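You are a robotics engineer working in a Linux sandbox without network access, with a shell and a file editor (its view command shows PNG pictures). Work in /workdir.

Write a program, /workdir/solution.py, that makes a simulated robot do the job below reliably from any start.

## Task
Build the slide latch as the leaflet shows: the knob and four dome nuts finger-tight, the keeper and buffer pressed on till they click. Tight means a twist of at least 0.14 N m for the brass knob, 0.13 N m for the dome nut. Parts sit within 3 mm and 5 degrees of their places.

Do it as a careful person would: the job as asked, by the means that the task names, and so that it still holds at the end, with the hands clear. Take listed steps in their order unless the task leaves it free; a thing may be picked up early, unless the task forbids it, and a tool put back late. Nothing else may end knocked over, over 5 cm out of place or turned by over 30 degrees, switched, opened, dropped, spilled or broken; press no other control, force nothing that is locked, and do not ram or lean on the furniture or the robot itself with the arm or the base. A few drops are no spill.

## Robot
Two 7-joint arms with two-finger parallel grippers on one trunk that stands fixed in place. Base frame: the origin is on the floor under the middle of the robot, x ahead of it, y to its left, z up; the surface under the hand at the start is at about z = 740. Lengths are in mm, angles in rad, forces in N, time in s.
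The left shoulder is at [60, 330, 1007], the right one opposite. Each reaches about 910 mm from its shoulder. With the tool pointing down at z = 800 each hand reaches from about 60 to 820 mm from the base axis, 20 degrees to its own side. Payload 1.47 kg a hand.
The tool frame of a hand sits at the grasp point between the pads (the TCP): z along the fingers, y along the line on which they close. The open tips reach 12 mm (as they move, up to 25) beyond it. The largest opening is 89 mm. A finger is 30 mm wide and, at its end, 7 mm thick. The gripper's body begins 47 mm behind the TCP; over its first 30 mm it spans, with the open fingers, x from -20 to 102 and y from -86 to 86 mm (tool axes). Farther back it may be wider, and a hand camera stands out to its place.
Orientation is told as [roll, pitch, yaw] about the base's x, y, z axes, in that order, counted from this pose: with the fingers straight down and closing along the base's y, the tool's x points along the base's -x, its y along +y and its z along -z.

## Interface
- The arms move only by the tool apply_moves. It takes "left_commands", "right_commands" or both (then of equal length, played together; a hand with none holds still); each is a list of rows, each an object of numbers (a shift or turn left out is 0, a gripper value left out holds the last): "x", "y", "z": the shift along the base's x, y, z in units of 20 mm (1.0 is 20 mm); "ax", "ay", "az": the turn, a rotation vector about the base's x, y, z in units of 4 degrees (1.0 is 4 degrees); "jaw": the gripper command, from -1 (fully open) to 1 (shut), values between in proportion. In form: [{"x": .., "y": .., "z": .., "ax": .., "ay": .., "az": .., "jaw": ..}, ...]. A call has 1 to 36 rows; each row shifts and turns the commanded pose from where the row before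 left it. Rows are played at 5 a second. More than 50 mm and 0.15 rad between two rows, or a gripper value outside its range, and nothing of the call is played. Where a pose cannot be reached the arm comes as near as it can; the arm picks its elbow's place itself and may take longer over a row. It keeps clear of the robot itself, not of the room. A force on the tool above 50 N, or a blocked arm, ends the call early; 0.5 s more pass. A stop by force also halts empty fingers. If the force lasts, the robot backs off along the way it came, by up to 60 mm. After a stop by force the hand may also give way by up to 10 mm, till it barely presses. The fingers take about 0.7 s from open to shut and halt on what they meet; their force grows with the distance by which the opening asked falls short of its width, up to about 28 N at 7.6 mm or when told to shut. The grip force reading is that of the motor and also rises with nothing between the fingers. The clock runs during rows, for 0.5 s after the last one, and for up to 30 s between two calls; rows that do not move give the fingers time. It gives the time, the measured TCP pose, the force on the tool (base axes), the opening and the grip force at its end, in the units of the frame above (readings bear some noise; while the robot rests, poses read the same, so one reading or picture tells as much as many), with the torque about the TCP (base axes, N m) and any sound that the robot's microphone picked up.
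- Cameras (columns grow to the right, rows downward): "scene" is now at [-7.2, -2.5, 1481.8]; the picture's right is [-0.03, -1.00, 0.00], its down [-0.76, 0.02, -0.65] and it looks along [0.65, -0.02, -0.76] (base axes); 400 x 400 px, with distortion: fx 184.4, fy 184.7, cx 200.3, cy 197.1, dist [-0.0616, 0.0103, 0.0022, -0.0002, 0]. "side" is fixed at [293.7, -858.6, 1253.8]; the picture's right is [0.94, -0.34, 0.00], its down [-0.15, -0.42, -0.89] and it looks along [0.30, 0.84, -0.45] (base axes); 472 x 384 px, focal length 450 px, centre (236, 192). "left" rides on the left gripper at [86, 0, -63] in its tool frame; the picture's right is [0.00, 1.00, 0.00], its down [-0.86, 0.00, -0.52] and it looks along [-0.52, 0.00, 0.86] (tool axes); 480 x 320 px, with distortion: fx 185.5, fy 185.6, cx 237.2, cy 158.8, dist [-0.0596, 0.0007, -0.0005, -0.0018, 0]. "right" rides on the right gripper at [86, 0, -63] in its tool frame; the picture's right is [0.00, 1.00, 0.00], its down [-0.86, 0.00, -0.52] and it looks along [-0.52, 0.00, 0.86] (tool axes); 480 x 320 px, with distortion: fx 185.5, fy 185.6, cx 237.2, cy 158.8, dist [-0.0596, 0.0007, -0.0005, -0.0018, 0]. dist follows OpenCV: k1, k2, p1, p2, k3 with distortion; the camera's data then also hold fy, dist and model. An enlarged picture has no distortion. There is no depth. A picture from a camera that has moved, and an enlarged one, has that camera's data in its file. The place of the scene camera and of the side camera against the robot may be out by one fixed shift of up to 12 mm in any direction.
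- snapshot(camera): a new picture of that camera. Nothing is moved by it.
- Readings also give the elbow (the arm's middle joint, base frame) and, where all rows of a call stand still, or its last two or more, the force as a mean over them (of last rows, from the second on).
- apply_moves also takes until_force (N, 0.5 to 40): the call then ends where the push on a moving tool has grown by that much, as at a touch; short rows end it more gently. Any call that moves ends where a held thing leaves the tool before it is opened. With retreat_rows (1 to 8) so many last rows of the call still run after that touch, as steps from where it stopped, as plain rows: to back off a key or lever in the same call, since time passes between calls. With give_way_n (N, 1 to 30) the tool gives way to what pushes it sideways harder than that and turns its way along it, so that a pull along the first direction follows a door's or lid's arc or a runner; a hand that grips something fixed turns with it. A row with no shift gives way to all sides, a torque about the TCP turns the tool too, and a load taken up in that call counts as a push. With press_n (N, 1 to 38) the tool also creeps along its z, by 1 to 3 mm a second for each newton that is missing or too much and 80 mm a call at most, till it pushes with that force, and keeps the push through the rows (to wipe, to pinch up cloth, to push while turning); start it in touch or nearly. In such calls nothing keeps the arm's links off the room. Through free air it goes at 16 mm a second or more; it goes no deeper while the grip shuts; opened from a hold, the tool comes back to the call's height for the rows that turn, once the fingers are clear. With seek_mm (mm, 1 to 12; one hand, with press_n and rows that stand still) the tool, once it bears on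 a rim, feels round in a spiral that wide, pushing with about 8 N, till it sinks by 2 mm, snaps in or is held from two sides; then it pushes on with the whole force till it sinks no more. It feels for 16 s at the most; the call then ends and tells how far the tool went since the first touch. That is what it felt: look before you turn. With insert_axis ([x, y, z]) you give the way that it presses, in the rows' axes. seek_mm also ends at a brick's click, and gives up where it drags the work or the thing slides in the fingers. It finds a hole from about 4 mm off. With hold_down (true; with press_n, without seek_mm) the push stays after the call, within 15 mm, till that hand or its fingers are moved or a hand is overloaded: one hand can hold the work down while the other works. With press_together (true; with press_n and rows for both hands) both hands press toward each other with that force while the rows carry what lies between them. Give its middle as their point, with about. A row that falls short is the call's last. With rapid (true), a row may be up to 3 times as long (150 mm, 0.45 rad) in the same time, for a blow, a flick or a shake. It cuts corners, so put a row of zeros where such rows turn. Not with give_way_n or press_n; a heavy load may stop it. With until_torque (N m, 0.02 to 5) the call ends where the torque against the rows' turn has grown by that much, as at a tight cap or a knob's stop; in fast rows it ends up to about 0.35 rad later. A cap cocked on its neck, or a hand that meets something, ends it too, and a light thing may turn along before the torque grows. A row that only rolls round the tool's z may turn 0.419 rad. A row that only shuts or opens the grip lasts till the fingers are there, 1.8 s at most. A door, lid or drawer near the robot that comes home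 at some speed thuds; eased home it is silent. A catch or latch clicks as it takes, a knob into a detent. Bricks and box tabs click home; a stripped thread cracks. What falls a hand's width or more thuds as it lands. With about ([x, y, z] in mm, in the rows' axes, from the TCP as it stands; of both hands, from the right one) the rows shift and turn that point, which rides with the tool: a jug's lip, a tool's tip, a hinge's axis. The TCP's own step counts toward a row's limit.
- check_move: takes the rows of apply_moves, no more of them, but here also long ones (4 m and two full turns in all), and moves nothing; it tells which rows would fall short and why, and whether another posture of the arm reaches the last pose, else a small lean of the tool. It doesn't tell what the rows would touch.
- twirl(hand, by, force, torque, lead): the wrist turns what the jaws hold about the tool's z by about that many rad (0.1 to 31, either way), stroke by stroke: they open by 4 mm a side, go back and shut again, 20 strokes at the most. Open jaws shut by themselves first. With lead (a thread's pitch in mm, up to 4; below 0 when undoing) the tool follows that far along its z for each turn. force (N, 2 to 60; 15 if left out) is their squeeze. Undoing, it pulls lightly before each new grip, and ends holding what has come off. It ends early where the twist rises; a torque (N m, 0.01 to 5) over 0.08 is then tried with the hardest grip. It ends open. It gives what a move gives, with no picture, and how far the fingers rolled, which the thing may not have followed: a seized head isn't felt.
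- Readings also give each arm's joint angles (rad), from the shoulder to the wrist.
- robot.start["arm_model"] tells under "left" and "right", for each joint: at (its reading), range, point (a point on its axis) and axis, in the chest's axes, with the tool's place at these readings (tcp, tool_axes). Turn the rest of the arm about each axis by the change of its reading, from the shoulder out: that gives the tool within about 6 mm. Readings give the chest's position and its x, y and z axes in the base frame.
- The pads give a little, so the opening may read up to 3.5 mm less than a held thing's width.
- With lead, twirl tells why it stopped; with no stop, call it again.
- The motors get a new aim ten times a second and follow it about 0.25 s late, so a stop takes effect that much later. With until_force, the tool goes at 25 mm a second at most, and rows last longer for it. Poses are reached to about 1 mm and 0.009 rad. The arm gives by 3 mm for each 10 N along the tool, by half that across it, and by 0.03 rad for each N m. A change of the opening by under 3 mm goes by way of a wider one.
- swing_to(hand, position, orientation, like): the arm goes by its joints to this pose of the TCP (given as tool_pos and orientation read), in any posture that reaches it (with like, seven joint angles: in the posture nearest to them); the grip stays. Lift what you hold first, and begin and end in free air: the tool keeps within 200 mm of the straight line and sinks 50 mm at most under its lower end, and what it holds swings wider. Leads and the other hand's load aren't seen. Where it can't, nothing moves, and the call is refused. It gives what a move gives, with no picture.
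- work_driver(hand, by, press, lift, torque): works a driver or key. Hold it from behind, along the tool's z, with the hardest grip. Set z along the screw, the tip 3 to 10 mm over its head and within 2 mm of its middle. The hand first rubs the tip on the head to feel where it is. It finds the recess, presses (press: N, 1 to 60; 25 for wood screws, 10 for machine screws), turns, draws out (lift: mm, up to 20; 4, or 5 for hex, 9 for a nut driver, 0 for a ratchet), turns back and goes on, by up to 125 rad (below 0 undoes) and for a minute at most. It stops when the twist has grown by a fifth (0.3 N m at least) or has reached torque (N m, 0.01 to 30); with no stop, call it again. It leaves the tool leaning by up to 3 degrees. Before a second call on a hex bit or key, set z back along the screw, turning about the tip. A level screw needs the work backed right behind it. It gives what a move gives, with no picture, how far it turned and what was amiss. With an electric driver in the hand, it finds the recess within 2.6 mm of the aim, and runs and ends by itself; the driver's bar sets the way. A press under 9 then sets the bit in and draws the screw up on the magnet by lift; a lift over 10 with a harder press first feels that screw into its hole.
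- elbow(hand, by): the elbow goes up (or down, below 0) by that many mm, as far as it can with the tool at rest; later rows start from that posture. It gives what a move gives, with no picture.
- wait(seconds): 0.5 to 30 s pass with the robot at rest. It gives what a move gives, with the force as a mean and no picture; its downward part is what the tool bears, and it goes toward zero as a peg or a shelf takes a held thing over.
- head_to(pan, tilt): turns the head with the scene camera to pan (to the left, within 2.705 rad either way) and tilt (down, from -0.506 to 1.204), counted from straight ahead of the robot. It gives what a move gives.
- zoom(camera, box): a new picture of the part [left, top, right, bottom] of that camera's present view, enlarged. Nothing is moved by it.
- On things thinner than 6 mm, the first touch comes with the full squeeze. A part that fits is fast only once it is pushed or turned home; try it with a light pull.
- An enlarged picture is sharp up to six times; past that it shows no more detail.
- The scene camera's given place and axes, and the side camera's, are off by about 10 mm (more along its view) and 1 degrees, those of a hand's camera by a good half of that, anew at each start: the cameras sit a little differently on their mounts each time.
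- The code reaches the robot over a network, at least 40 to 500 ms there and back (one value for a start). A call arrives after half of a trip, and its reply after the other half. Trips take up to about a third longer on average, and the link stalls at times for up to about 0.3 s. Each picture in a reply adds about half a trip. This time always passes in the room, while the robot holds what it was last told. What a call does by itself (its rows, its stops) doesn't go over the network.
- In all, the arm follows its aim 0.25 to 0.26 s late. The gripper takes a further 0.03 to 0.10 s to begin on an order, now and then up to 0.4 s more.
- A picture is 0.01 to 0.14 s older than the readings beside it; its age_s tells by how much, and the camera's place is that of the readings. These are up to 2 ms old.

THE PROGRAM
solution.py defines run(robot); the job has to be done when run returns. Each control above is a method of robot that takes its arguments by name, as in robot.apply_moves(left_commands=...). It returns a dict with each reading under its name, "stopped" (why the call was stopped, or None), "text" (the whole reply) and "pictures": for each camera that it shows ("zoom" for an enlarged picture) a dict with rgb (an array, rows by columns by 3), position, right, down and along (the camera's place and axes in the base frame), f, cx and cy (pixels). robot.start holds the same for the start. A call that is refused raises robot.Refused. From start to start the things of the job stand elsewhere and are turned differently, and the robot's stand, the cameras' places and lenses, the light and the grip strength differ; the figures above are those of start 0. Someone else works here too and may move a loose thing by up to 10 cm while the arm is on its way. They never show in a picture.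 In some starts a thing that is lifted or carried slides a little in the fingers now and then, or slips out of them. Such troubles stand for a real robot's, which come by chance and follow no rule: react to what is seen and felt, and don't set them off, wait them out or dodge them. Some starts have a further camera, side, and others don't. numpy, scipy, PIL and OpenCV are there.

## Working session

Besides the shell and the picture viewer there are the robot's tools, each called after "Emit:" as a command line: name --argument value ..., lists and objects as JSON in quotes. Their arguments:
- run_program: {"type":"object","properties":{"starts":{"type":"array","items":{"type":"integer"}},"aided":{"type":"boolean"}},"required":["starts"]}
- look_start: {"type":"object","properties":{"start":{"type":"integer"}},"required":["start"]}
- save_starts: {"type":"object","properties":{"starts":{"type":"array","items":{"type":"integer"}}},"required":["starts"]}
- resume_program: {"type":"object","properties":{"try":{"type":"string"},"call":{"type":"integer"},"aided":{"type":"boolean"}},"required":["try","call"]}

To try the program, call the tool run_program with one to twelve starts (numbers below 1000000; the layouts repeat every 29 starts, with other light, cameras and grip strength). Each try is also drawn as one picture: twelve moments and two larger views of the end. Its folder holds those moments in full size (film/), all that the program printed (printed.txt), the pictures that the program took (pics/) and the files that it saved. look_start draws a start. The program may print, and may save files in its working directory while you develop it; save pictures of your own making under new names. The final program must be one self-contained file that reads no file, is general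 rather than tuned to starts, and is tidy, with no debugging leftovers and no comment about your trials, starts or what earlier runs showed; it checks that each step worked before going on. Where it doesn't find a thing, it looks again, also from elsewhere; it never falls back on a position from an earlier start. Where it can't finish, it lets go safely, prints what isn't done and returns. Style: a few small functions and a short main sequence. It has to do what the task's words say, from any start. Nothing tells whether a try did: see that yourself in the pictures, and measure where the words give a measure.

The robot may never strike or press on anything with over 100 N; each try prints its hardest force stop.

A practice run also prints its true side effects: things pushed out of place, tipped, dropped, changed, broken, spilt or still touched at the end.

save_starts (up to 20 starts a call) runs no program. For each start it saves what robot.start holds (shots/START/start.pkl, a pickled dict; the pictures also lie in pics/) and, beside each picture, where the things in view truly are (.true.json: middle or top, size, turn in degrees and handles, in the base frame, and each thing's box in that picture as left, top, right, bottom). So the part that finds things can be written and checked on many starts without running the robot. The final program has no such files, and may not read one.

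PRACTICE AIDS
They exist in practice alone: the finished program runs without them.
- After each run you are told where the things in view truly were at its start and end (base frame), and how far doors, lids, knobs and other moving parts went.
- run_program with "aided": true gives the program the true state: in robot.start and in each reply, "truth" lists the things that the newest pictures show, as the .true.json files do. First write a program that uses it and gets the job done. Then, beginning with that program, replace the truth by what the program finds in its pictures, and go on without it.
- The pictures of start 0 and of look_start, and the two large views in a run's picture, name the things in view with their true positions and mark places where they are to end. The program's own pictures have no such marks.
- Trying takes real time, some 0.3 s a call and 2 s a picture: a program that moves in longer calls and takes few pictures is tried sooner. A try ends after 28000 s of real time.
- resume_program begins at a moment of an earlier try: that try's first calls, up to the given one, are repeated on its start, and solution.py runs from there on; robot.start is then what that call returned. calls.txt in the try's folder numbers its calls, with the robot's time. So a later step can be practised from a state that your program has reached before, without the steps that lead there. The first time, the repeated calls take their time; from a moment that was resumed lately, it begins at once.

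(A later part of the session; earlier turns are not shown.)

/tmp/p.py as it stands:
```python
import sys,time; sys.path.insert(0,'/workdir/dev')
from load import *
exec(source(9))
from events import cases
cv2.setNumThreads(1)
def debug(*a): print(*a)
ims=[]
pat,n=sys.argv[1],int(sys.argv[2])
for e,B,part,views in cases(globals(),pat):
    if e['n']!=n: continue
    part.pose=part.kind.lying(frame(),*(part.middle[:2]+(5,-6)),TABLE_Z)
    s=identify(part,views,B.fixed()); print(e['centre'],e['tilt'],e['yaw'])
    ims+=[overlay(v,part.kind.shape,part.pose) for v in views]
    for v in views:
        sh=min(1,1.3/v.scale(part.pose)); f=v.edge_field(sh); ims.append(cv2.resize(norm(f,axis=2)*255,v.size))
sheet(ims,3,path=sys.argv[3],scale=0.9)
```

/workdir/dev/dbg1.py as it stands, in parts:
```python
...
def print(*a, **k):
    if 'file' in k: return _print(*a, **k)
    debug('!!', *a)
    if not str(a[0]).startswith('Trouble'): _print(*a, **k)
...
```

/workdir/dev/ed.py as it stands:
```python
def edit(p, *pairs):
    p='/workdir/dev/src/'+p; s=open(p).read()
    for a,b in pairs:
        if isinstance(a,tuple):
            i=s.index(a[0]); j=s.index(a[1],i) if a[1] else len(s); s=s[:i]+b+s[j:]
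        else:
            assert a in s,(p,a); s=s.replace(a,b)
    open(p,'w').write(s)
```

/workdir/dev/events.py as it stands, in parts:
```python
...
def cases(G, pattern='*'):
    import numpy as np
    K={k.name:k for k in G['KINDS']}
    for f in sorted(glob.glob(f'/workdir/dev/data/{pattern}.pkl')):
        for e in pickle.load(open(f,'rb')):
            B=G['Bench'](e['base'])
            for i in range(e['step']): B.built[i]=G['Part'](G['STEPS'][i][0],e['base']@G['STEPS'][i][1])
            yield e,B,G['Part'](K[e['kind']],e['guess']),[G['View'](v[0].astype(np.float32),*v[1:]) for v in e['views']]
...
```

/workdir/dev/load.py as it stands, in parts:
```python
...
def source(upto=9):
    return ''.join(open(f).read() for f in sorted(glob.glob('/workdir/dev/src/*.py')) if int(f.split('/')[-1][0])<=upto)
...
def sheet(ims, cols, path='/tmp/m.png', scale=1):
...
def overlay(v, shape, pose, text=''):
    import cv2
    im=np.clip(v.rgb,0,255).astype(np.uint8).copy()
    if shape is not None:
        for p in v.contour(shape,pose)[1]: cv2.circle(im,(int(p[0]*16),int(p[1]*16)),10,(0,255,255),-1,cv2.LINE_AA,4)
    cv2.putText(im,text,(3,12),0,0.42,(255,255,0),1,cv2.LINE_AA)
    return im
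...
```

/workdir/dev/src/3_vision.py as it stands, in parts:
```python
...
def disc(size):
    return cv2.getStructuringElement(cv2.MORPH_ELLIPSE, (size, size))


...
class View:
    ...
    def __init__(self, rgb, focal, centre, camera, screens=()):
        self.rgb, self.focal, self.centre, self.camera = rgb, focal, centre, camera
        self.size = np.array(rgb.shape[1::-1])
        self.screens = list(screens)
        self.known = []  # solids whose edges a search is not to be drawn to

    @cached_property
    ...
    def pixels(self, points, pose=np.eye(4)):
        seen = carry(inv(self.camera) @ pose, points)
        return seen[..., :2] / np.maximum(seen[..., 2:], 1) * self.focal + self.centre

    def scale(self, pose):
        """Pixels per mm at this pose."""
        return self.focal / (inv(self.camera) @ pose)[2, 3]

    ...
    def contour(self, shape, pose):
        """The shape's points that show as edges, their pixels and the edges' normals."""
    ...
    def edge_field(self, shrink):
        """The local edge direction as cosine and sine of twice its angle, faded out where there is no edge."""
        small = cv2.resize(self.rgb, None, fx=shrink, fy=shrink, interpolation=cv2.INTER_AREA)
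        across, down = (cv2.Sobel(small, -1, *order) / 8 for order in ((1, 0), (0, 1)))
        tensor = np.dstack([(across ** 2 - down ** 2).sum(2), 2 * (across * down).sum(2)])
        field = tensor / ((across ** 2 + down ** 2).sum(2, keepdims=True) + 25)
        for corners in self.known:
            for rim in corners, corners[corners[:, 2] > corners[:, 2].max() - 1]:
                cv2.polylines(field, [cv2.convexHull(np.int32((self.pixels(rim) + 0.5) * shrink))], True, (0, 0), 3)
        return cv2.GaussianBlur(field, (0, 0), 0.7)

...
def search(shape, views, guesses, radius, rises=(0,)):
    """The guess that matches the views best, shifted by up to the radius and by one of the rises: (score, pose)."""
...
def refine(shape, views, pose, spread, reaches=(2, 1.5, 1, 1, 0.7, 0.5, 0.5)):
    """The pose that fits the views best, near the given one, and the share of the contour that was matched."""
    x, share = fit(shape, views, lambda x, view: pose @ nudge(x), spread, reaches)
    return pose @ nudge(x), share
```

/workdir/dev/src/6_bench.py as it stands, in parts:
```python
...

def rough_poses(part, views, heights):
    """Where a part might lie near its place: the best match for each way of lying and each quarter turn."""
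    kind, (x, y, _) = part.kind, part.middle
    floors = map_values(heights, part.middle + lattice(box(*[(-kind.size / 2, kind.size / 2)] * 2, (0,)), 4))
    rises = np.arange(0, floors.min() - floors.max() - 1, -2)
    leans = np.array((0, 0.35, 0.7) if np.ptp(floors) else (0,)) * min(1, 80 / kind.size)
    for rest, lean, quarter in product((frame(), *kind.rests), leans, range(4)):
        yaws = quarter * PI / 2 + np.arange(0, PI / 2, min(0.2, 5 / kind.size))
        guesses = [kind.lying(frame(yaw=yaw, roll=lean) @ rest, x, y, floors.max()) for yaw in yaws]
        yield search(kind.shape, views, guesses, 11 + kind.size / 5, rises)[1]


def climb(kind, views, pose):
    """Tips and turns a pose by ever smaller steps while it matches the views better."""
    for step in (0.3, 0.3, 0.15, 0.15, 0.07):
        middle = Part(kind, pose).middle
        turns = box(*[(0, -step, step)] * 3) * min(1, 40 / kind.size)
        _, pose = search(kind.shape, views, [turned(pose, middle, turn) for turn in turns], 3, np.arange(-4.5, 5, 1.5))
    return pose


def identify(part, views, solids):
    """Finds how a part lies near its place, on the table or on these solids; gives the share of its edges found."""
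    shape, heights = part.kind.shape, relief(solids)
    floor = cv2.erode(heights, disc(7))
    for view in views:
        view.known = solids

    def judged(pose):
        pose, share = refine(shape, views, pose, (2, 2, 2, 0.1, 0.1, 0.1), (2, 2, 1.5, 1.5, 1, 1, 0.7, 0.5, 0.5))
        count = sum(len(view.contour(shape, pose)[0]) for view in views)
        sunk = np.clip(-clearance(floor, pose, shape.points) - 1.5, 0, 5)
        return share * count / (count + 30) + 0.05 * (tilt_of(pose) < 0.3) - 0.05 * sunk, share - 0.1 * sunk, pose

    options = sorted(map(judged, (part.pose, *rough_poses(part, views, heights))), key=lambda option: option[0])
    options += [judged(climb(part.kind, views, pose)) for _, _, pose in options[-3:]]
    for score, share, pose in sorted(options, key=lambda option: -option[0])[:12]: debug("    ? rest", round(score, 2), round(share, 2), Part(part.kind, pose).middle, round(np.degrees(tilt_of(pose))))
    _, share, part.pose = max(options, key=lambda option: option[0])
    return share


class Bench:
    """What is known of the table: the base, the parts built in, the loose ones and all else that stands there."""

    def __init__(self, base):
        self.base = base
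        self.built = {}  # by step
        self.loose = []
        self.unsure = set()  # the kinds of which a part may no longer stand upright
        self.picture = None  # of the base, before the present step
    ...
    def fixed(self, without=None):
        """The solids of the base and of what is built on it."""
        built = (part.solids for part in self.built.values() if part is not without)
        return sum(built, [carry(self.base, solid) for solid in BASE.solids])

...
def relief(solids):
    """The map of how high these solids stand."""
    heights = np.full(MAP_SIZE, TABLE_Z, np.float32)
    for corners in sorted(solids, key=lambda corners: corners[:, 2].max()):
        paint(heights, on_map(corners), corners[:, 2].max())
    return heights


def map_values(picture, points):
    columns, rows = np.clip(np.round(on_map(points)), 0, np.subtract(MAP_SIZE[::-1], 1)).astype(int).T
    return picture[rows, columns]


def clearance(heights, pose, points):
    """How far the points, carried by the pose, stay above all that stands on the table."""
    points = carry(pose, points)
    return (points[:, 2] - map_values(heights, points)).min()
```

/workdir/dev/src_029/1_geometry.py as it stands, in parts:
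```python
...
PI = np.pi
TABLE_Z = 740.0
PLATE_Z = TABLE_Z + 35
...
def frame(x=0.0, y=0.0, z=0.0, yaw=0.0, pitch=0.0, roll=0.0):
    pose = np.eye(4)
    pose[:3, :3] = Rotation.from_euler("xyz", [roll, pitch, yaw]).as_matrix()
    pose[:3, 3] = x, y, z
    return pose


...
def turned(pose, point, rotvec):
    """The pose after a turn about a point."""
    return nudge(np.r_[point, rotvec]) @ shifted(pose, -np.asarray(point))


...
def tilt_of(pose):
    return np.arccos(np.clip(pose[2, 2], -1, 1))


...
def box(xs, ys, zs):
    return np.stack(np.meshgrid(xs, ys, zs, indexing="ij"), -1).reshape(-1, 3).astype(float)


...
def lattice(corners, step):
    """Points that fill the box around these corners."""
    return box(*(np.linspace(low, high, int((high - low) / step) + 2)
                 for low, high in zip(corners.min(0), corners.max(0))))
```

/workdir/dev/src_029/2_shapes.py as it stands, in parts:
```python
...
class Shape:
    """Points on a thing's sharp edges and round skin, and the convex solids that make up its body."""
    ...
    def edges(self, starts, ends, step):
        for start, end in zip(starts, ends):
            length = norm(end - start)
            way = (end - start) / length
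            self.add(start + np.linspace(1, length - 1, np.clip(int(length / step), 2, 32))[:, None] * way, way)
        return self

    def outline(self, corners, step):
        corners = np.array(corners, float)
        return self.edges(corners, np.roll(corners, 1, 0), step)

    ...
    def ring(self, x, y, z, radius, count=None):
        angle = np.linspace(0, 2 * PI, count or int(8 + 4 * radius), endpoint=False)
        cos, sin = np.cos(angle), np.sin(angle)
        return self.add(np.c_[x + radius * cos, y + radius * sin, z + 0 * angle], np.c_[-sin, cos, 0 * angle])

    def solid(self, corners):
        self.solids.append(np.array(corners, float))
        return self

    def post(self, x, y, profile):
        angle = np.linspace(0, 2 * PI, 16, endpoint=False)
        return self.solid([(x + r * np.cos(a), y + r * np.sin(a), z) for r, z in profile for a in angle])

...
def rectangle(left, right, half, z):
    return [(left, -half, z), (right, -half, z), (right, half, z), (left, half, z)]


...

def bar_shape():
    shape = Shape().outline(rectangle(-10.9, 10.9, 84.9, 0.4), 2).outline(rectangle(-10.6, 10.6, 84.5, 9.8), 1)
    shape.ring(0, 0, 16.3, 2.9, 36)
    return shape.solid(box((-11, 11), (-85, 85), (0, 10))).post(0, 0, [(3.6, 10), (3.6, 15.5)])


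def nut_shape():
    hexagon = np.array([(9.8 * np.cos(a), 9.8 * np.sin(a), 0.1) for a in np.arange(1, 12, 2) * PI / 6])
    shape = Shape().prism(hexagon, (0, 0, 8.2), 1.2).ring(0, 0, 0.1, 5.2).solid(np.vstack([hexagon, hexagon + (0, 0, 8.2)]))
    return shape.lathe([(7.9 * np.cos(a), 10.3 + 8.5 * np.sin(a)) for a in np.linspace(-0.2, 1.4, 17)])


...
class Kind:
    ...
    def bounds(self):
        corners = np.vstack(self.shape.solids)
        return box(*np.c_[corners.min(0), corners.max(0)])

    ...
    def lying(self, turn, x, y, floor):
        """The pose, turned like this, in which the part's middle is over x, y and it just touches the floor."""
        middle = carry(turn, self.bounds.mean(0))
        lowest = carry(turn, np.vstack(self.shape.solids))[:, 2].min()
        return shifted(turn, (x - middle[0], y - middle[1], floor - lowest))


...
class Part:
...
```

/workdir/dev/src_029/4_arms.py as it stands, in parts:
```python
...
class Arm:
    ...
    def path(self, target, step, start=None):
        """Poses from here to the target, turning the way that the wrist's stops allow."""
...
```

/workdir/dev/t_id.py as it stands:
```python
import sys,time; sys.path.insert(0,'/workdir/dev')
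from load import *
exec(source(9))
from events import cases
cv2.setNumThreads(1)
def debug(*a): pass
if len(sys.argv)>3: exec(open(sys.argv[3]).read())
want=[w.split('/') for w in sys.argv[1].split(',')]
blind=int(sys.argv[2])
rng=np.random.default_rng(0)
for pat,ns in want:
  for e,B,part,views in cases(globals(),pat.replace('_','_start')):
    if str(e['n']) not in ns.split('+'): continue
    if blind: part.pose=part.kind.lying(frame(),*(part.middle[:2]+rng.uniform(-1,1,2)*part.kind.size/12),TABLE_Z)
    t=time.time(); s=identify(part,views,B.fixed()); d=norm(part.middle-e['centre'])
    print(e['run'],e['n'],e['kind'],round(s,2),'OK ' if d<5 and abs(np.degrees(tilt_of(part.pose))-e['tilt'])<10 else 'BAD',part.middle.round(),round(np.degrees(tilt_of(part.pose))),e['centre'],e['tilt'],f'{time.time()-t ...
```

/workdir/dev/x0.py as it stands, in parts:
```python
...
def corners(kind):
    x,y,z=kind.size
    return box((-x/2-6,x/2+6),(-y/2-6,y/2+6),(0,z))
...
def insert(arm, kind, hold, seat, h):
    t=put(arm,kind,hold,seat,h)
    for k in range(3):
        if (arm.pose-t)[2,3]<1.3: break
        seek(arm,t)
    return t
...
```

View /tmp/a.png

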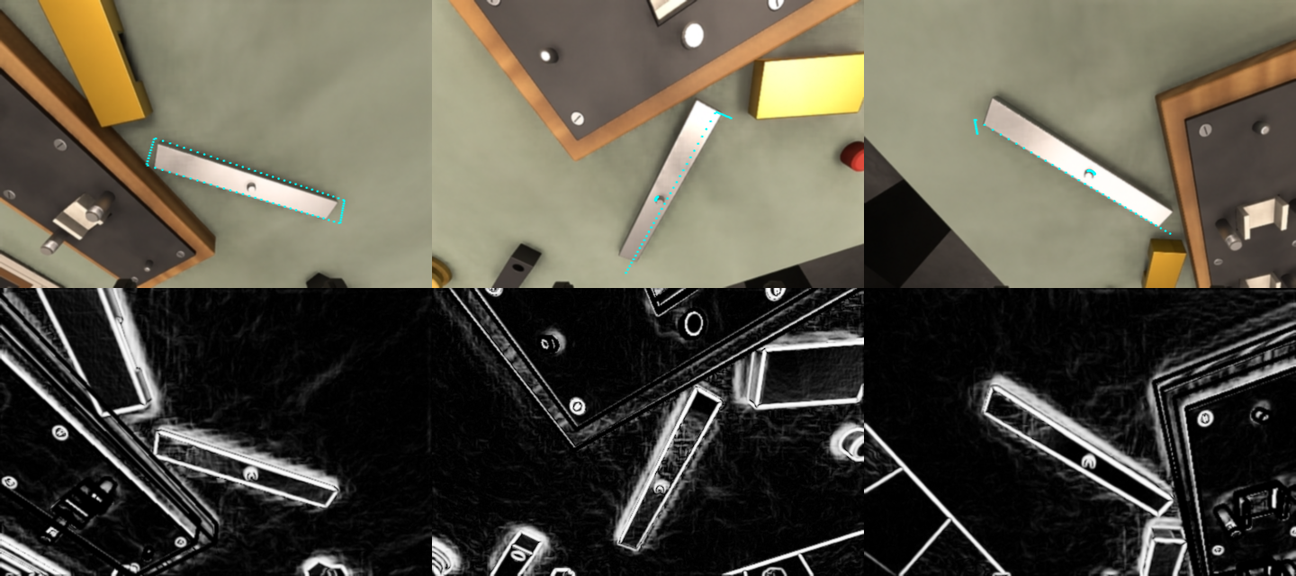

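View /tmp/b.png

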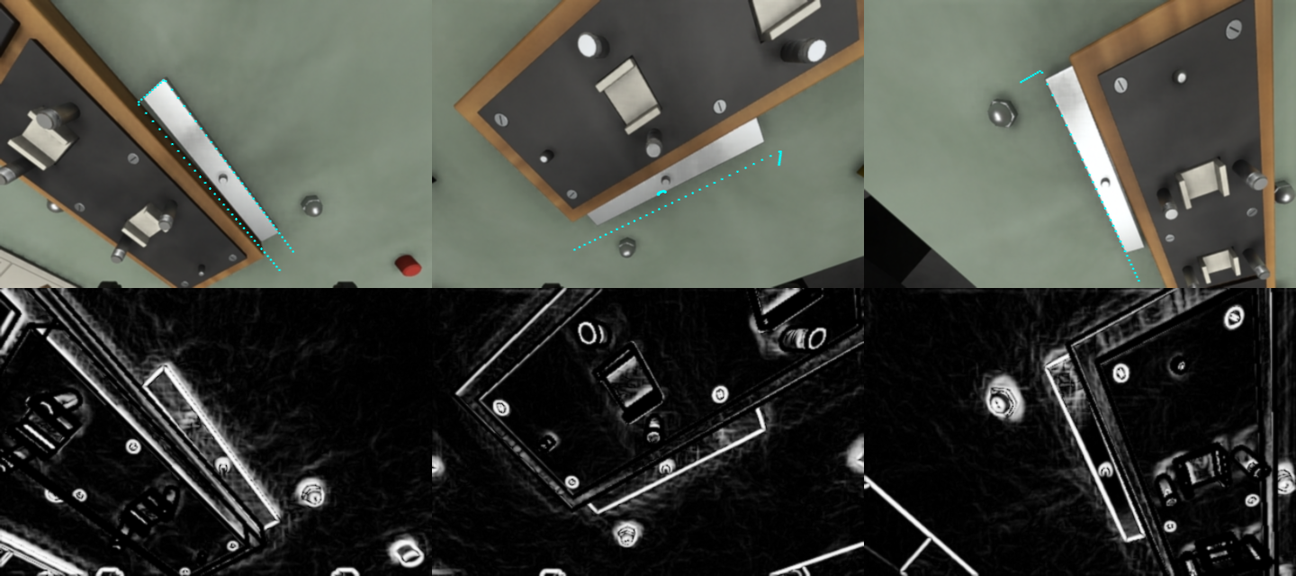

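```bash
cd /workdir; python3 - <<'E'
import sys; sys.path.insert(0,'dev')
from ed import edit
edit('6_bench.py',
(('def rough_poses(','class Bench:'),'''def rough_poses(part, views, heights):
    """Where a part might lie near its place: the best match for each level, way of lying and quarter turn."""
    kind, (x, y, _) = part.kind, part.middle
    floors = map_values(heights, part.middle + lattice(box(*[(-kind.size / 2, kind.size / 2)] * 2, (0,)), 4))
    levels = [level for level in (TABLE_Z, PLATE_Z, PLATE_Z + 18) if floors.min() - 9 < level < floors.max() + 9]
    leans = np.array((0, 0.35, 0.7) if np.ptp(floors) else (0,)) * min(1, 80 / kind.size)
    for level, rest, lean, quarter in product(levels, (frame(), *kind.rests), leans, range(4)):
        yaws = quarter * PI / 2 + np.arange(0, PI / 2, min(0.2, 6 / kind.size))
        guesses = [kind.lying(frame(yaw=yaw, roll=lean) @ rest, x, y, level) for yaw in yaws]
        yield search(kind.shape, views, guesses, 11 + kind.size / 6, np.arange(-8, 9, 2))


def rolled_over(kind, pose):
    """The poses with the same outline, but another face up."""
    middle, sides = kind.bounds.mean(0), np.ptp(kind.bounds, axis=0)
    for axis, quarters in product(np.eye(3)[:2], (1, 2, 3)):
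        turn = turned(frame(), middle, axis * quarters * PI / 2)
        if np.abs(np.abs(turn[:3, :3] @ sides) - sides).max() < 9:
            yield pose @ turn


def climb(kind, views, pose):
    """Tips, turns and shifts a pose by ever smaller steps while it matches the views better."""
    for step in (0.3, 0.3, 0.15, 0.15, 0.07):
        middle = Part(kind, pose).middle
        guesses = [turned(pose, middle, turn) for turn in box(*[(0, -step, step)] * 3) * min(1, 40 / kind.size)]
        _, pose = search(kind.shape, views, guesses, 3 + step * kind.size / 3, np.arange(-4.5, 5, 1.5))
    return pose


def identify(part, views, solids):
    """Finds how a part lies near its place, on the table or on these solids; gives the share of its edges found."""
    kind, shape, heights = part.kind, part.kind.shape, relief(solids)
    floor = cv2.erode(heights, disc(7))
    for view in views:
        view.known = solids

    def judged(pose):
        pose, share = refine(shape, views, pose, (2, 2, 2, 0.1, 0.1, 0.1), (2, 2, 1.5, 1.5, 1, 1, 0.7, 0.5, 0.5))
        count = sum(len(view.contour(shape, pose)[0]) for view in views)
        sunk = np.clip(-clearance(floor, pose, shape.points) - 1.5, 0, 5)
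        return share * count / (count + 30) + 0.05 * (tilt_of(pose) < 0.3) - 0.03 * sunk, share - 0.1 * sunk, pose

    options = [judged(pose) for pose in [part.pose] + best_poses(rough_poses(part, views, heights), 30)]
    options += [judged(climb(kind, views, pose)) for pose in best_poses(options, 4)]
    options += [judged(climb(kind, views, pose)) for pose in rolled_over(kind, *best_poses(options, 1))]
    for score, share, pose in sorted(options, key=lambda option: -option[0])[:6]: debug("    ? rest", round(score, 2), round(share, 2), Part(part.kind, pose).middle, round(np.degrees(tilt_of(pose))))
    _, share, part.pose = max(options, key=lambda option: option[0])
    return share


def best_poses(options, count):
    """Of options that begin with a score and end with a pose, the best poses."""
    return [option[-1] for option in sorted(options, key=lambda option: -option[0])[:count]]


'''))
E
export OMP_NUM_THREADS=1 OPENBLAS_NUM_THREADS=1
(python3 dev/t_id.py 029_67/437+869+900+1164+335,029_62/222+97 1 > /tmp/o1 &  python3 dev/t_id.py 028_58/165+351,028_61/268+347,029_64/235,029_65/320,029_66/908+266,028_60/885 1 > /tmp/o2; wait); cat /tmp/o1 /tmp/o2
```

```text
029_start67 335 slide bar 0.89 OK  [555.  84. 748.] 1 (555.0, 84.0, 748.0) 0 66s
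029_start67 437 guide 0.91 OK  [626.  64. 773.] 38 (626.0, 64.0, 773.0) 38 32s
029_start67 869 guide 0.94 OK  [626.  64. 773.] 38 (626.0, 64.0, 773.0) 38 27s
029_start67 900 guide 0.94 OK  [626.  64. 773.] 39 (626.0, 64.0, 773.0) 38 26s
029_start67 1164 guide 0.93 OK  [626.  64. 773.] 38 (626.0, 64.0, 773.0) 38 23s
029_start62 97 liner 0.81 OK  [625.  20. 781.] 10 (625.0, 21.0, 782.0) 10 9s
029_start62 222 slide bar 0.89 OK  [556.  31. 747.] 3 (555.0, 31.0, 748.0) 0 66s
028_start58 165 slide bar 0.93 OK  [547. -16. 749.] 144 (547.0, -15.0, 748.0) 141 65s
028_start58 351 slide bar 0.74 BAD [544. -13. 748.] 114 (547.0, -15.0, 748.0) 141 50s
028_start61 268 guide 0.92 OK  [542. -93. 793.] 14 (542.0, -93.0, 793.0) 14 39s
028_start61 347 guide 0.91 OK  [542. -93. 793.] 14 (542.0, -93.0, 793.0) 14 34s
029_start64 235 slide bar 0.87 OK  [647. -36. 787.] 12 (646.0, -36.0, 787.0) 14 68s
029_start65 320 guide 0.9 OK  [723. -77. 811.] 21 (723.0, -77.0, 811.0) 22 29s
029_start66 266 slide bar 0.9 OK  [ 575. -129.  784.] 1 (575.0, -128.0, 785.0) 0 67s
029_start66 908 dome nut 0.91 OK  [ 563. -173.  805.] 103 (563.0, -174.0, 805.0) 102 13s
028_start60 885 keeper 0.76 OK  [ 654. -145.  786.] 1 (654.0, -145.0, 786.0) 0 20s
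```

```bash
cd /workdir; python3 - <<'E'
import sys; sys.path.insert(0,'dev')
from ed import edit
edit('6_bench.py',
('''    for step in (0.3, 0.3, 0.15, 0.15, 0.07):
        middle = Part(kind, pose).middle
        guesses = [turned(pose, middle, turn) for turn in box(*[(0, -step, step)] * 3) * min(1, 40 / kind.size)]
''','''    sides = np.ptp(kind.bounds, axis=0)
    turns = box(*[(0, -1, 1)] * 3) * np.minimum(1, 40 / np.maximum(np.roll(sides, 1), np.roll(sides, 2)))
    for step in (0.3, 0.3, 0.15, 0.15, 0.07):
        guesses = [pose @ turned(frame(), kind.bounds.mean(0), step * turn) for turn in turns]
'''))
E
export OMP_NUM_THREADS=1 OPENBLAS_NUM_THREADS=1
python3 /tmp/p.py 028_start58 351 /tmp/a.png > /tmp/o1 & python3 /tmp/p.py 028_start58 398 /tmp/b.png >/tmp/o2; wait; cat /tmp/o1 /tmp/o2
```

```text
    ? rest 0.7 0.73 [546.75 -14.73 747.44] 130
    ? rest 0.69 0.72 [546.8  -14.63 747.42] 130
    ? rest 0.66 0.76 [549.04 -17.47 748.34] 146
    ? rest 0.65 0.69 [551.08 -17.12 752.39] 42
    ? rest 0.65 0.69 [551.08 -17.12 752.39] 42
    ? rest 0.51 0.57 [544.61  -1.92 751.46] 94
(547.0, -15.0, 748.0) 141 54.0
    ? rest 0.74 0.81 [496.07 -37.6  750.62] 88
    ? rest 0.74 0.8 [496.34 -37.99 750.56] 90
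    ? rest 0.65 0.75 [497.11 -39.43 748.63] 139
    ? rest 0.65 0.74 [501.03 -41.41 748.19] 130
    ? rest 0.65 0.65 [493.56 -36.06 748.14] 117
    ? rest 0.64 0.73 [498.08 -39.5  748.99] 143
(496.0, -38.0, 751.0) 90 45.0
```

```bash
cd /workdir; python3 -c "
from PIL import Image
a=Image.open('/tmp/a.png'); b=Image.open('/tmp/b.png')
w=Image.new('RGB',(a.width,a.height)); w.paste(a.crop((0,0,a.width,a.height//2)),(0,0)); w.paste(b.crop((0,0,a.width,a.height//2)),(0,a.height//2)); w.resize((w.width*3//2,w.height*3//2),Image.LANCZOS).save('/tmp/m.png')"
```

```text
(no output)
```

View /tmp/m.png

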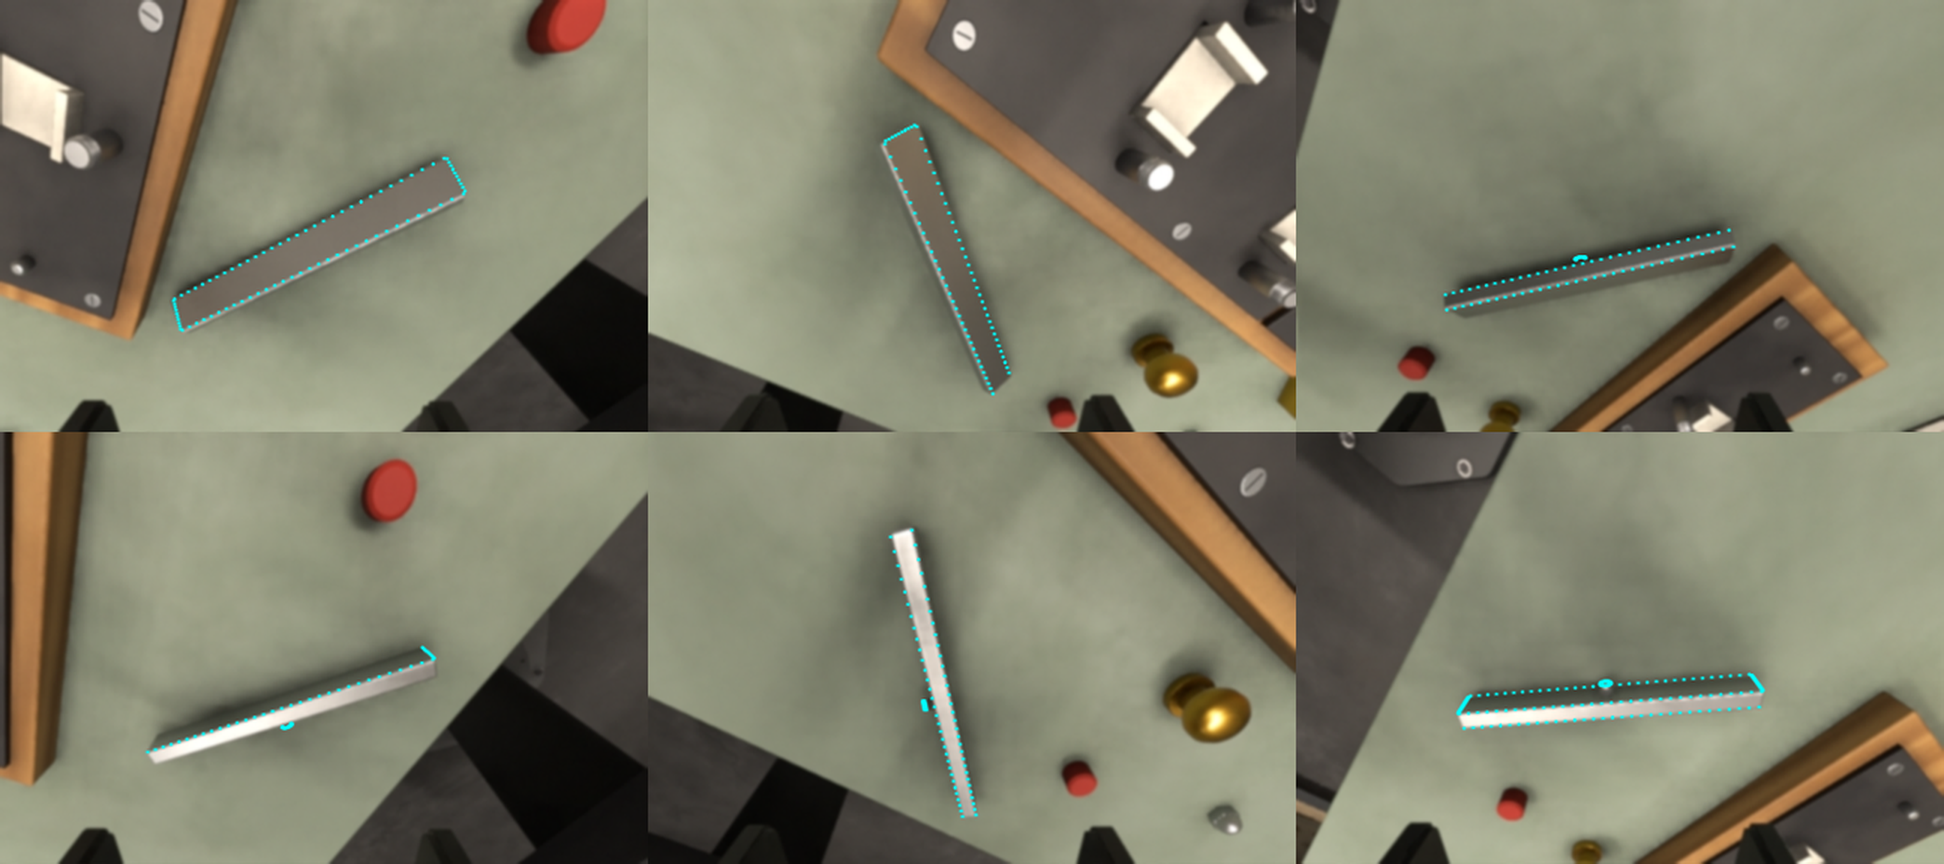

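```bash
cd /workdir; python3 - <<'E'
import sys; sys.path.insert(0,'dev')
from ed import edit
edit('2_shapes.py',
(('def bar_shape():','def nut_shape'),'''def bar_shape():
    below, above = np.array(rectangle(-10.9, 10.9, 84.9, 0.2)), np.array(rectangle(-10.6, 10.6, 84.5, 9.8))
    shape = Shape().outline(below, 2).outline(above, 1).edges(below, above, 2).ring(0, 0, 16.3, 2.9, 36)
    return shape.solid(np.vstack([below, above])).post(0, 0, [(3.6, 10), (3.6, 15.5)])


'''))
E
export OMP_NUM_THREADS=1 OPENBLAS_NUM_THREADS=1
(python3 dev/t_id.py 029_67/335,029_62/222,029_64/235,029_66/266 1 > /tmp/o1 &  python3 dev/t_id.py 028_58/165+351+398+415 1 > /tmp/o2; wait); cat /tmp/o1 /tmp/o2
```

```text
029_start67 335 slide bar 0.9 OK  [555.  84. 748.] 2 (555.0, 84.0, 748.0) 0 71s
029_start62 222 slide bar 0.87 OK  [556.  31. 747.] 3 (555.0, 31.0, 748.0) 0 72s
029_start64 235 slide bar 0.87 OK  [647. -36. 787.] 13 (646.0, -36.0, 787.0) 14 73s
029_start66 266 slide bar 0.89 OK  [ 575. -129.  784.] 0 (575.0, -128.0, 785.0) 0 74s
028_start58 165 slide bar 0.64 BAD [554. -17. 753.] 178 (547.0, -15.0, 748.0) 141 71s
028_start58 351 slide bar 0.68 BAD [550. -17. 746.] 152 (547.0, -15.0, 748.0) 141 54s
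028_start58 398 slide bar 0.78 OK  [496. -38. 750.] 90 (496.0, -38.0, 751.0) 90 15s
028_start58 415 slide bar 0.78 OK  [496. -38. 750.] 89 (496.0, -38.0, 751.0) 90 15s
```

```bash
cd /workdir; cat > /tmp/p2.py <<'E'
import sys,time; sys.path.insert(0,'/workdir/dev')
from load import *
exec(source(9))
from events import cases
cv2.setNumThreads(1)
ims=[]
for e,B,part,views in cases(globals(),'028_start58'):
    if e['n'] not in (165,351): continue
    for v in views: v.known=B.fixed()
    k=part.kind
    best=[]
    for q in range(4):
        yaws=q*PI/2+np.arange(0,PI/2,6/170)
        g=[k.lying(frame(yaw=y)@k.rests[1],*part.middle[:2],TABLE_Z) for y in yaws]
        s,p=search(k.shape,views,g,40,np.arange(-8,9,2))
        p2,sh=refine(k.shape,views,p,(2, 2, 2, 0.1, 0.1, 0.1), (2, 2, 1.5, 1.5, 1, 1, 0.7, 0.5, 0.5))
        print(e['n'],q,round(s,2),Part(k,p).middle,round(sh,2),Part(k,p2).middle,np.degrees(tilt_of(p2)).round())
        best.append((s,p))
    g=[k.lying(frame(yaw=y)@k.rests[1],547,-15,TABLE_Z) for y in np.arange(0,2*PI,0.01)]
    s,p=search(k.shape,views,g,3,np.arange(-2,3,1))
    p2,sh=refine(k.shape,views,p,(2, 2, 2, 0.1, 0.1, 0.1), ( 1, 1, 0.7, 0.5, 0.5))
    print(' true',round(s,2),Part(k,p).middle,round(sh,2),Part(k,p2).middle,np.degrees(tilt_of(p2)).round(),[round(v.scale(p),2) for v in views])
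    ims+=[overlay(v,k.shape,p2) for v in views]
sheet(ims,3,scale=1.3)
E
python3 /tmp/p2.py
```

```text
165 0 0.12 [609.48 -28.32 748.21] 0.24 [609.45 -28.4  748.25] 143.0
165 1 0.39 [552.12  -8.7  742.21] 0.61 [552.57  -8.76 743.12] 145.0
165 2 0.07 [608.73 -28.32 746.21] 0.2 [608.22 -27.93 745.96] 140.0
165 3 0.26 [548.35 -29.08 756.21] 0.44 [548.26 -29.62 757.39] 144.0
 true 0.55 [547.   -15.   748.21] 0.72 [547.28 -15.08 748.52] 143.0 [np.float64(1.42), np.float64(1.29), np.float64(1.19)]
351 0 0.07 [587.17 -21.23 752.21] 0.16 [587.5  -21.14 752.34] 142.0
351 1 0.52 [549.43 -13.68 746.21] 0.61 [548.89 -14.68 746.04] 142.0
351 2 0.06 [589.43 -21.99 748.21] 0.15 [589.34 -21.39 748.59] 140.0
351 3 0.36 [547.92 -20.48 744.21] 0.49 [547.97 -20.21 743.35] 145.0
 true 0.63 [548.5  -16.5  746.21] 0.74 [548.41 -15.95 746.7 ] 140.0 [np.float64(1.35), np.float64(1.25), np.float64(1.24)]
```

View /tmp/m.png

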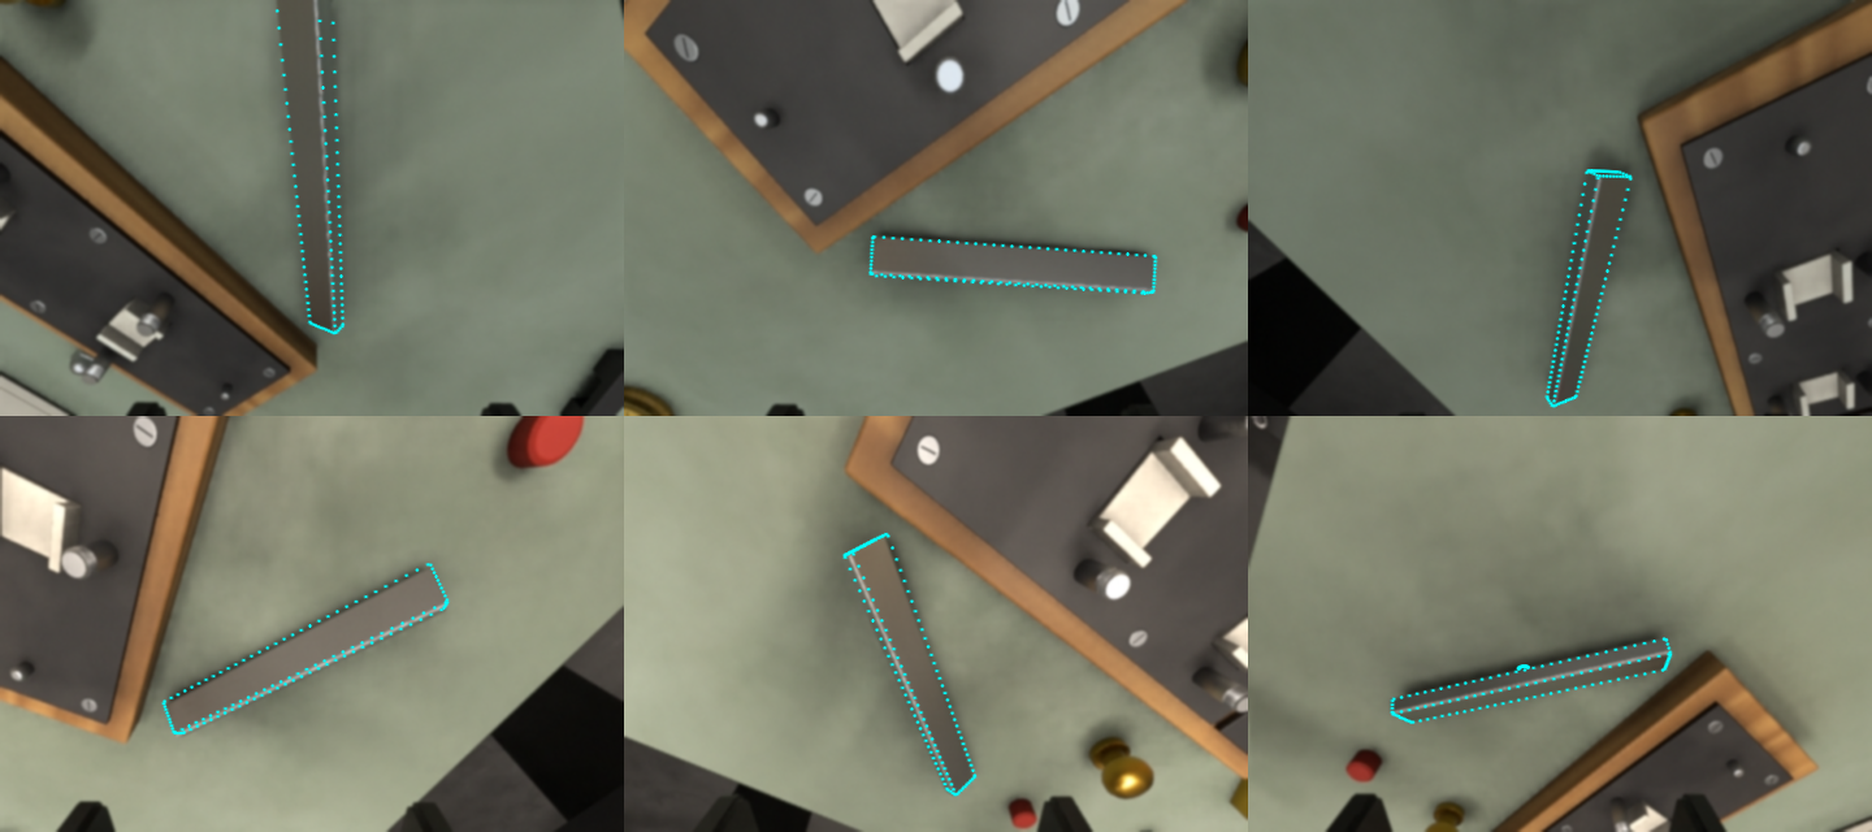

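```bash
cd /workdir; python3 - <<'E'
import sys; sys.path.insert(0,'dev')
from ed import edit
edit('6_bench.py',
('''        return share * count / (count + 30) + 0.05 * (tilt_of(pose) < 0.3) - 0.03 * sunk, share - 0.1 * sunk, pose

    options = [judged(pose) for pose in [part.pose] + best_poses(rough_poses(part, views, heights), 30)]
    options += [judged(climb(kind, views, pose)) for pose in best_poses(options, 4)]
''','''        score = share * count / (count + 30) + search(shape, views, [pose], 1)[0]
        return score + 0.07 * (tilt_of(pose) < 0.3) - 0.04 * sunk, share - 0.1 * sunk, pose

    options = [judged(pose) for pose in [part.pose] + best_poses(rough_poses(part, views, heights), 30)]
    options += [judged(climb(kind, views, pose)) for pose in best_poses(options, 5)]
'''))
E
export OMP_NUM_THREADS=1 OPENBLAS_NUM_THREADS=1
(python3 dev/t_id.py 029_67/437+869+900+1164+335,029_62/222+97,029_66/350+373+399+820+846+527,029_64/640+663+688+745+840 1 > /tmp/o1 &  python3 dev/t_id.py 028_58/165+351+398,028_61/268,029_64/235,029_65/320+739+762,029_66/908,028_60/885+711+256,028_59/325+351+698+826 1 > /tmp/o2; wait); cat /tmp/o1 /tmp/o2
```

```text
029_start67 335 slide bar 0.9 OK  [555.  84. 748.] 2 (555.0, 84.0, 748.0) 0 74s
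029_start67 437 guide 0.91 OK  [626.  64. 773.] 38 (626.0, 64.0, 773.0) 38 33s
029_start67 869 guide 0.94 OK  [626.  64. 773.] 38 (626.0, 64.0, 773.0) 38 24s
029_start67 900 guide 0.94 OK  [626.  64. 773.] 39 (626.0, 64.0, 773.0) 38 24s
029_start67 1164 guide 0.93 OK  [626.  64. 773.] 38 (626.0, 64.0, 773.0) 38 25s
029_start62 97 liner 0.81 OK  [625.  20. 781.] 10 (625.0, 21.0, 782.0) 10 9s
029_start62 222 slide bar 0.87 OK  [555.  31. 747.] 3 (555.0, 31.0, 748.0) 0 76s
029_start66 350 guide 0.94 OK  [ 694. -103.  750.] 179 (694.0, -103.0, 751.0) 180 11s
029_start66 373 guide 0.96 OK  [445. -65. 751.] 180 (445.0, -65.0, 751.0) 180 11s
029_start66 399 guide 0.89 OK  [442. -63. 752.] 90 (442.0, -63.0, 752.0) 90 11s
029_start66 527 dome nut 0.88 OK  [ 521. -146.  778.] 1 (521.0, -146.0, 778.0) 0 16s
029_start66 820 dome nut 0.9 OK  [ 393. -311.  748.] 89 (393.0, -311.0, 748.0) 90 11s
029_start66 846 dome nut 0.92 OK  [446. -65. 748.] 91 (446.0, -65.0, 748.0) 90 13s
029_start64 640 dome nut 0.84 OK  [ 787. -106.  748.] 91 (787.0, -106.0, 748.0) 90 12s
029_start64 663 dome nut 0.84 OK  [523.  -9. 748.] 126 (524.0, -9.0, 748.0) 125 9s
029_start64 688 dome nut 0.87 OK  [520. -16. 748.] 104 (520.0, -16.0, 748.0) 102 9s
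029_start64 745 dome nut 0.74 BAD [647. -75. 813.] 13 (647.0, -75.0, 813.0) 0 15s
029_start64 840 knob 0.93 OK  [675. -29. 814.] 0 (675.0, -29.0, 813.0) 0 24s
028_start58 165 slide bar 0.76 OK  [547. -16. 748.] 144 (547.0, -15.0, 748.0) 141 77s
028_start58 351 slide bar 0.68 BAD [550. -17. 746.] 152 (547.0, -15.0, 748.0) 141 56s
028_start58 398 slide bar 0.78 OK  [496. -38. 750.] 90 (496.0, -38.0, 751.0) 90 16s
028_start61 268 guide 0.92 OK  [542. -93. 793.] 14 (542.0, -93.0, 793.0) 14 33s
029_start64 235 slide bar 0.87 OK  [646. -36. 787.] 14 (646.0, -36.0, 787.0) 14 77s
029_start65 320 guide 0.9 OK  [723. -77. 811.] 21 (723.0, -77.0, 811.0) 22 25s
029_start65 739 dome nut 0.9 OK  [ 645. -202.  748.] 105 (645.0, -202.0, 748.0) 105 8s
029_start65 762 dome nut 0.91 OK  [521. -65. 749.] 91 (521.0, -65.0, 748.0) 90 11s
029_start66 908 dome nut 0.9 OK  [ 563. -174.  805.] 102 (563.0, -174.0, 805.0) 102 13s
028_start60 256 guide 0.86 OK  [685. 183. 752.] 90 (685.0, 183.0, 752.0) 90 14s
028_start60 711 knob 0.9 OK  [800. -93. 754.] 88 (800.0, -93.0, 754.0) 86 16s
028_start60 885 keeper 0.75 OK  [ 654. -145.  786.] 1 (654.0, -145.0, 786.0) 0 20s
028_start59 325 guide 0.96 OK  [586. -18. 751.] 180 (586.0, -17.0, 751.0) 180 26s
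028_start59 351 guide 0.88 OK  [518. -36. 752.] 89 (518.0, -35.0, 752.0) 90 13s
028_start59 698 knob 0.9 OK  [553. -64. 754.] 86 (553.0, -64.0, 754.0) 86 13s
028_start59 826 buffer 0.86 OK  [639. 189. 749.] 87 (639.0, 189.0, 750.0) 88 8s
```

```bash
cd /workdir; export OMP_NUM_THREADS=1 OPENBLAS_NUM_THREADS=1; python3 /tmp/p.py 029_start64 745 /tmp/m.png; grep -B13 "^\[745\]   examined" runs/029_start64/debug.txt | head -6
```

```text
    ? rest 0.92 0.73 [646.97 -75.24 812.91] 16
    ? rest 0.91 0.74 [646.99 -75.15 813.37] 17
    ? rest 0.85 0.69 [647.49 -76.08 811.57] 2
    ? rest 0.85 0.76 [647.15 -75.33 813.67] 19
    ? rest 0.84 0.74 [647.07 -74.52 813.34] 23
    ? rest 0.84 0.67 [647.49 -76.07 811.57] 2
(647.0, -75.0, 813.0) 0 -4.0
[736]   changes [[647. -75. 787.]]
[745]     ? rest 0.89 0.9 [647.15 -74.96 813.59] 0
[745]     ? rest 0.89 0.9 [647.16 -74.95 813.61] 0
[745]     ? rest 0.89 0.9 [647.16 -74.95 813.61] 0
[745]     ? rest 0.88 0.9 [647.16 -74.96 813.57] 1
[745]     ? rest 0.88 0.9 [647.16 -74.96 813.57] 1
```

View /tmp/m.png

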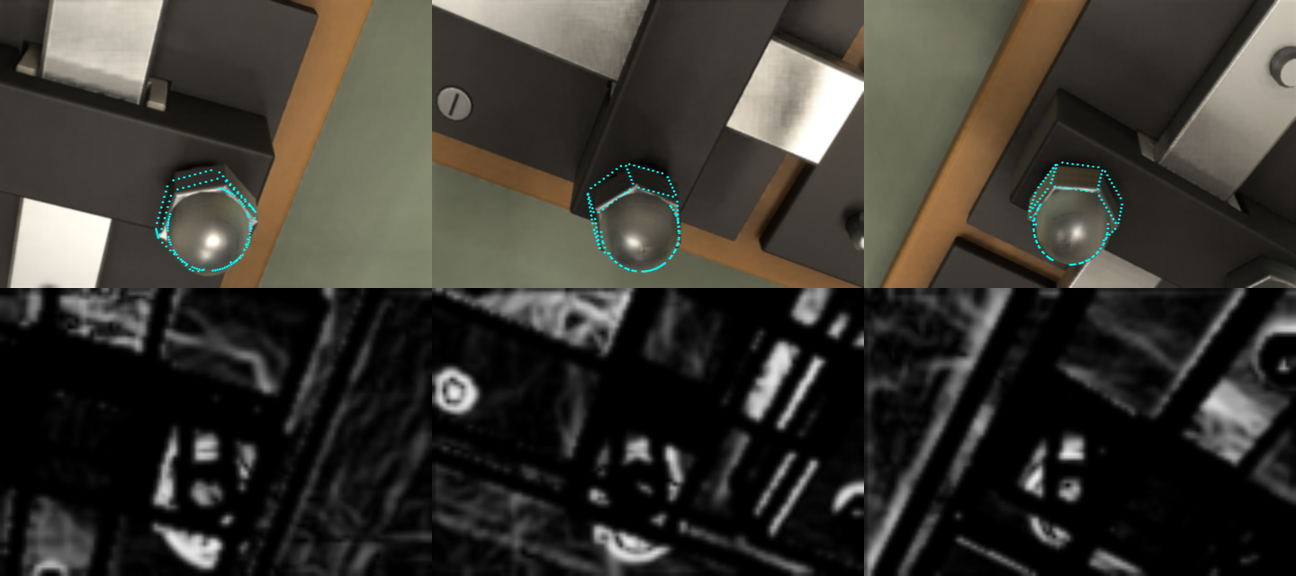

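```bash
cd /workdir; python3 - <<'E'
import sys; sys.path.insert(0,'dev')
from ed import edit
edit('3_vision.py',
('''        self.known = []  # solids whose edges a search is not to be drawn to
''',''),
('''        for corners in self.known:
            for rim in corners, corners[corners[:, 2] > corners[:, 2].max() - 1]:
                cv2.polylines(field, [cv2.convexHull(np.int32((self.pixels(rim) + 0.5) * shrink))], True, (0, 0), 3)
''',''))
edit('6_bench.py',('''    for view in views:
        view.known = solids
''',''))
E
export OMP_NUM_THREADS=1 OPENBLAS_NUM_THREADS=1
(python3 dev/t_id.py 029_67/437+869+900+1164+335,029_62/222+97,029_66/527,029_64/745+840 1 > /tmp/o1 &  python3 dev/t_id.py 028_58/165+351,028_61/268,029_64/235,029_65/320,029_66/908,028_60/885 1 > /tmp/o2; wait); cat /tmp/o1 /tmp/o2
```

```text
029_start67 335 slide bar 0.9 OK  [555.  84. 748.] 2 (555.0, 84.0, 748.0) 0 80s
029_start67 437 guide 0.91 OK  [626.  64. 773.] 38 (626.0, 64.0, 773.0) 38 34s
029_start67 869 guide 0.94 OK  [626.  64. 773.] 38 (626.0, 64.0, 773.0) 38 25s
029_start67 900 guide 0.94 OK  [626.  64. 773.] 39 (626.0, 64.0, 773.0) 38 27s
029_start67 1164 guide 0.94 OK  [626.  64. 773.] 38 (626.0, 64.0, 773.0) 38 27s
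029_start62 97 liner 0.81 OK  [625.  20. 781.] 10 (625.0, 21.0, 782.0) 10 9s
029_start62 222 slide bar 0.87 OK  [556.  31. 747.] 3 (555.0, 31.0, 748.0) 0 67s
029_start66 527 dome nut 0.9 OK  [ 521. -146.  778.] 2 (521.0, -146.0, 778.0) 0 14s
029_start64 745 dome nut 0.89 OK  [647. -75. 814.] 0 (647.0, -75.0, 813.0) 0 14s
029_start64 840 knob 0.93 OK  [675. -29. 814.] 0 (675.0, -29.0, 813.0) 0 22s
028_start58 165 slide bar 0.76 OK  [547. -16. 748.] 144 (547.0, -15.0, 748.0) 141 81s
028_start58 351 slide bar 0.68 BAD [550. -17. 746.] 152 (547.0, -15.0, 748.0) 141 59s
028_start61 268 guide 0.91 OK  [542. -93. 793.] 14 (542.0, -93.0, 793.0) 14 37s
029_start64 235 slide bar 0.86 OK  [647. -36. 787.] 13 (646.0, -36.0, 787.0) 14 76s
029_start65 320 guide 0.9 OK  [723. -77. 811.] 21 (723.0, -77.0, 811.0) 22 24s
029_start66 908 dome nut 0.91 OK  [ 563. -174.  805.] 103 (563.0, -174.0, 805.0) 102 14s
028_start60 885 keeper 0.75 OK  [ 653. -145.  786.] 2 (654.0, -145.0, 786.0) 0 24s
```

```bash
cd /workdir; python3 - <<'E'
import pickle,glob,numpy as np
for f in sorted(glob.glob('runs/02[689]*/log.pkl')):
    s,log=pickle.load(open(f,'rb'))
    J=[min(r['left_joint angles'][3],r['right_joint angles'][3]) for n,k,r in log if not isinstance(r,str) and 'left_joint angles' in r]
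    print(f.split('/')[1],min(J),end='; ')
E
```

```text
026_start29 0.787; 026_start30 0.82; 026_start31 0.71; 026_start32 1.508; 026_start33 0.916; 026_start35 0.93; 026_start36 0.81; 026_start38 0.756; 026_start39 1.047; 026_start40 1.002; 026_start42 0.764; 026_start43 1.182; 028_start58 0.902; 028_start59 0.812; 028_start60 0.738; 028_start61 1.103; 029_start62 0.922; 029_start63 -0.077; 029_start64 0.744; 029_start65 0.602; 029_start66 0.974; 029_start67 0.747; 
```

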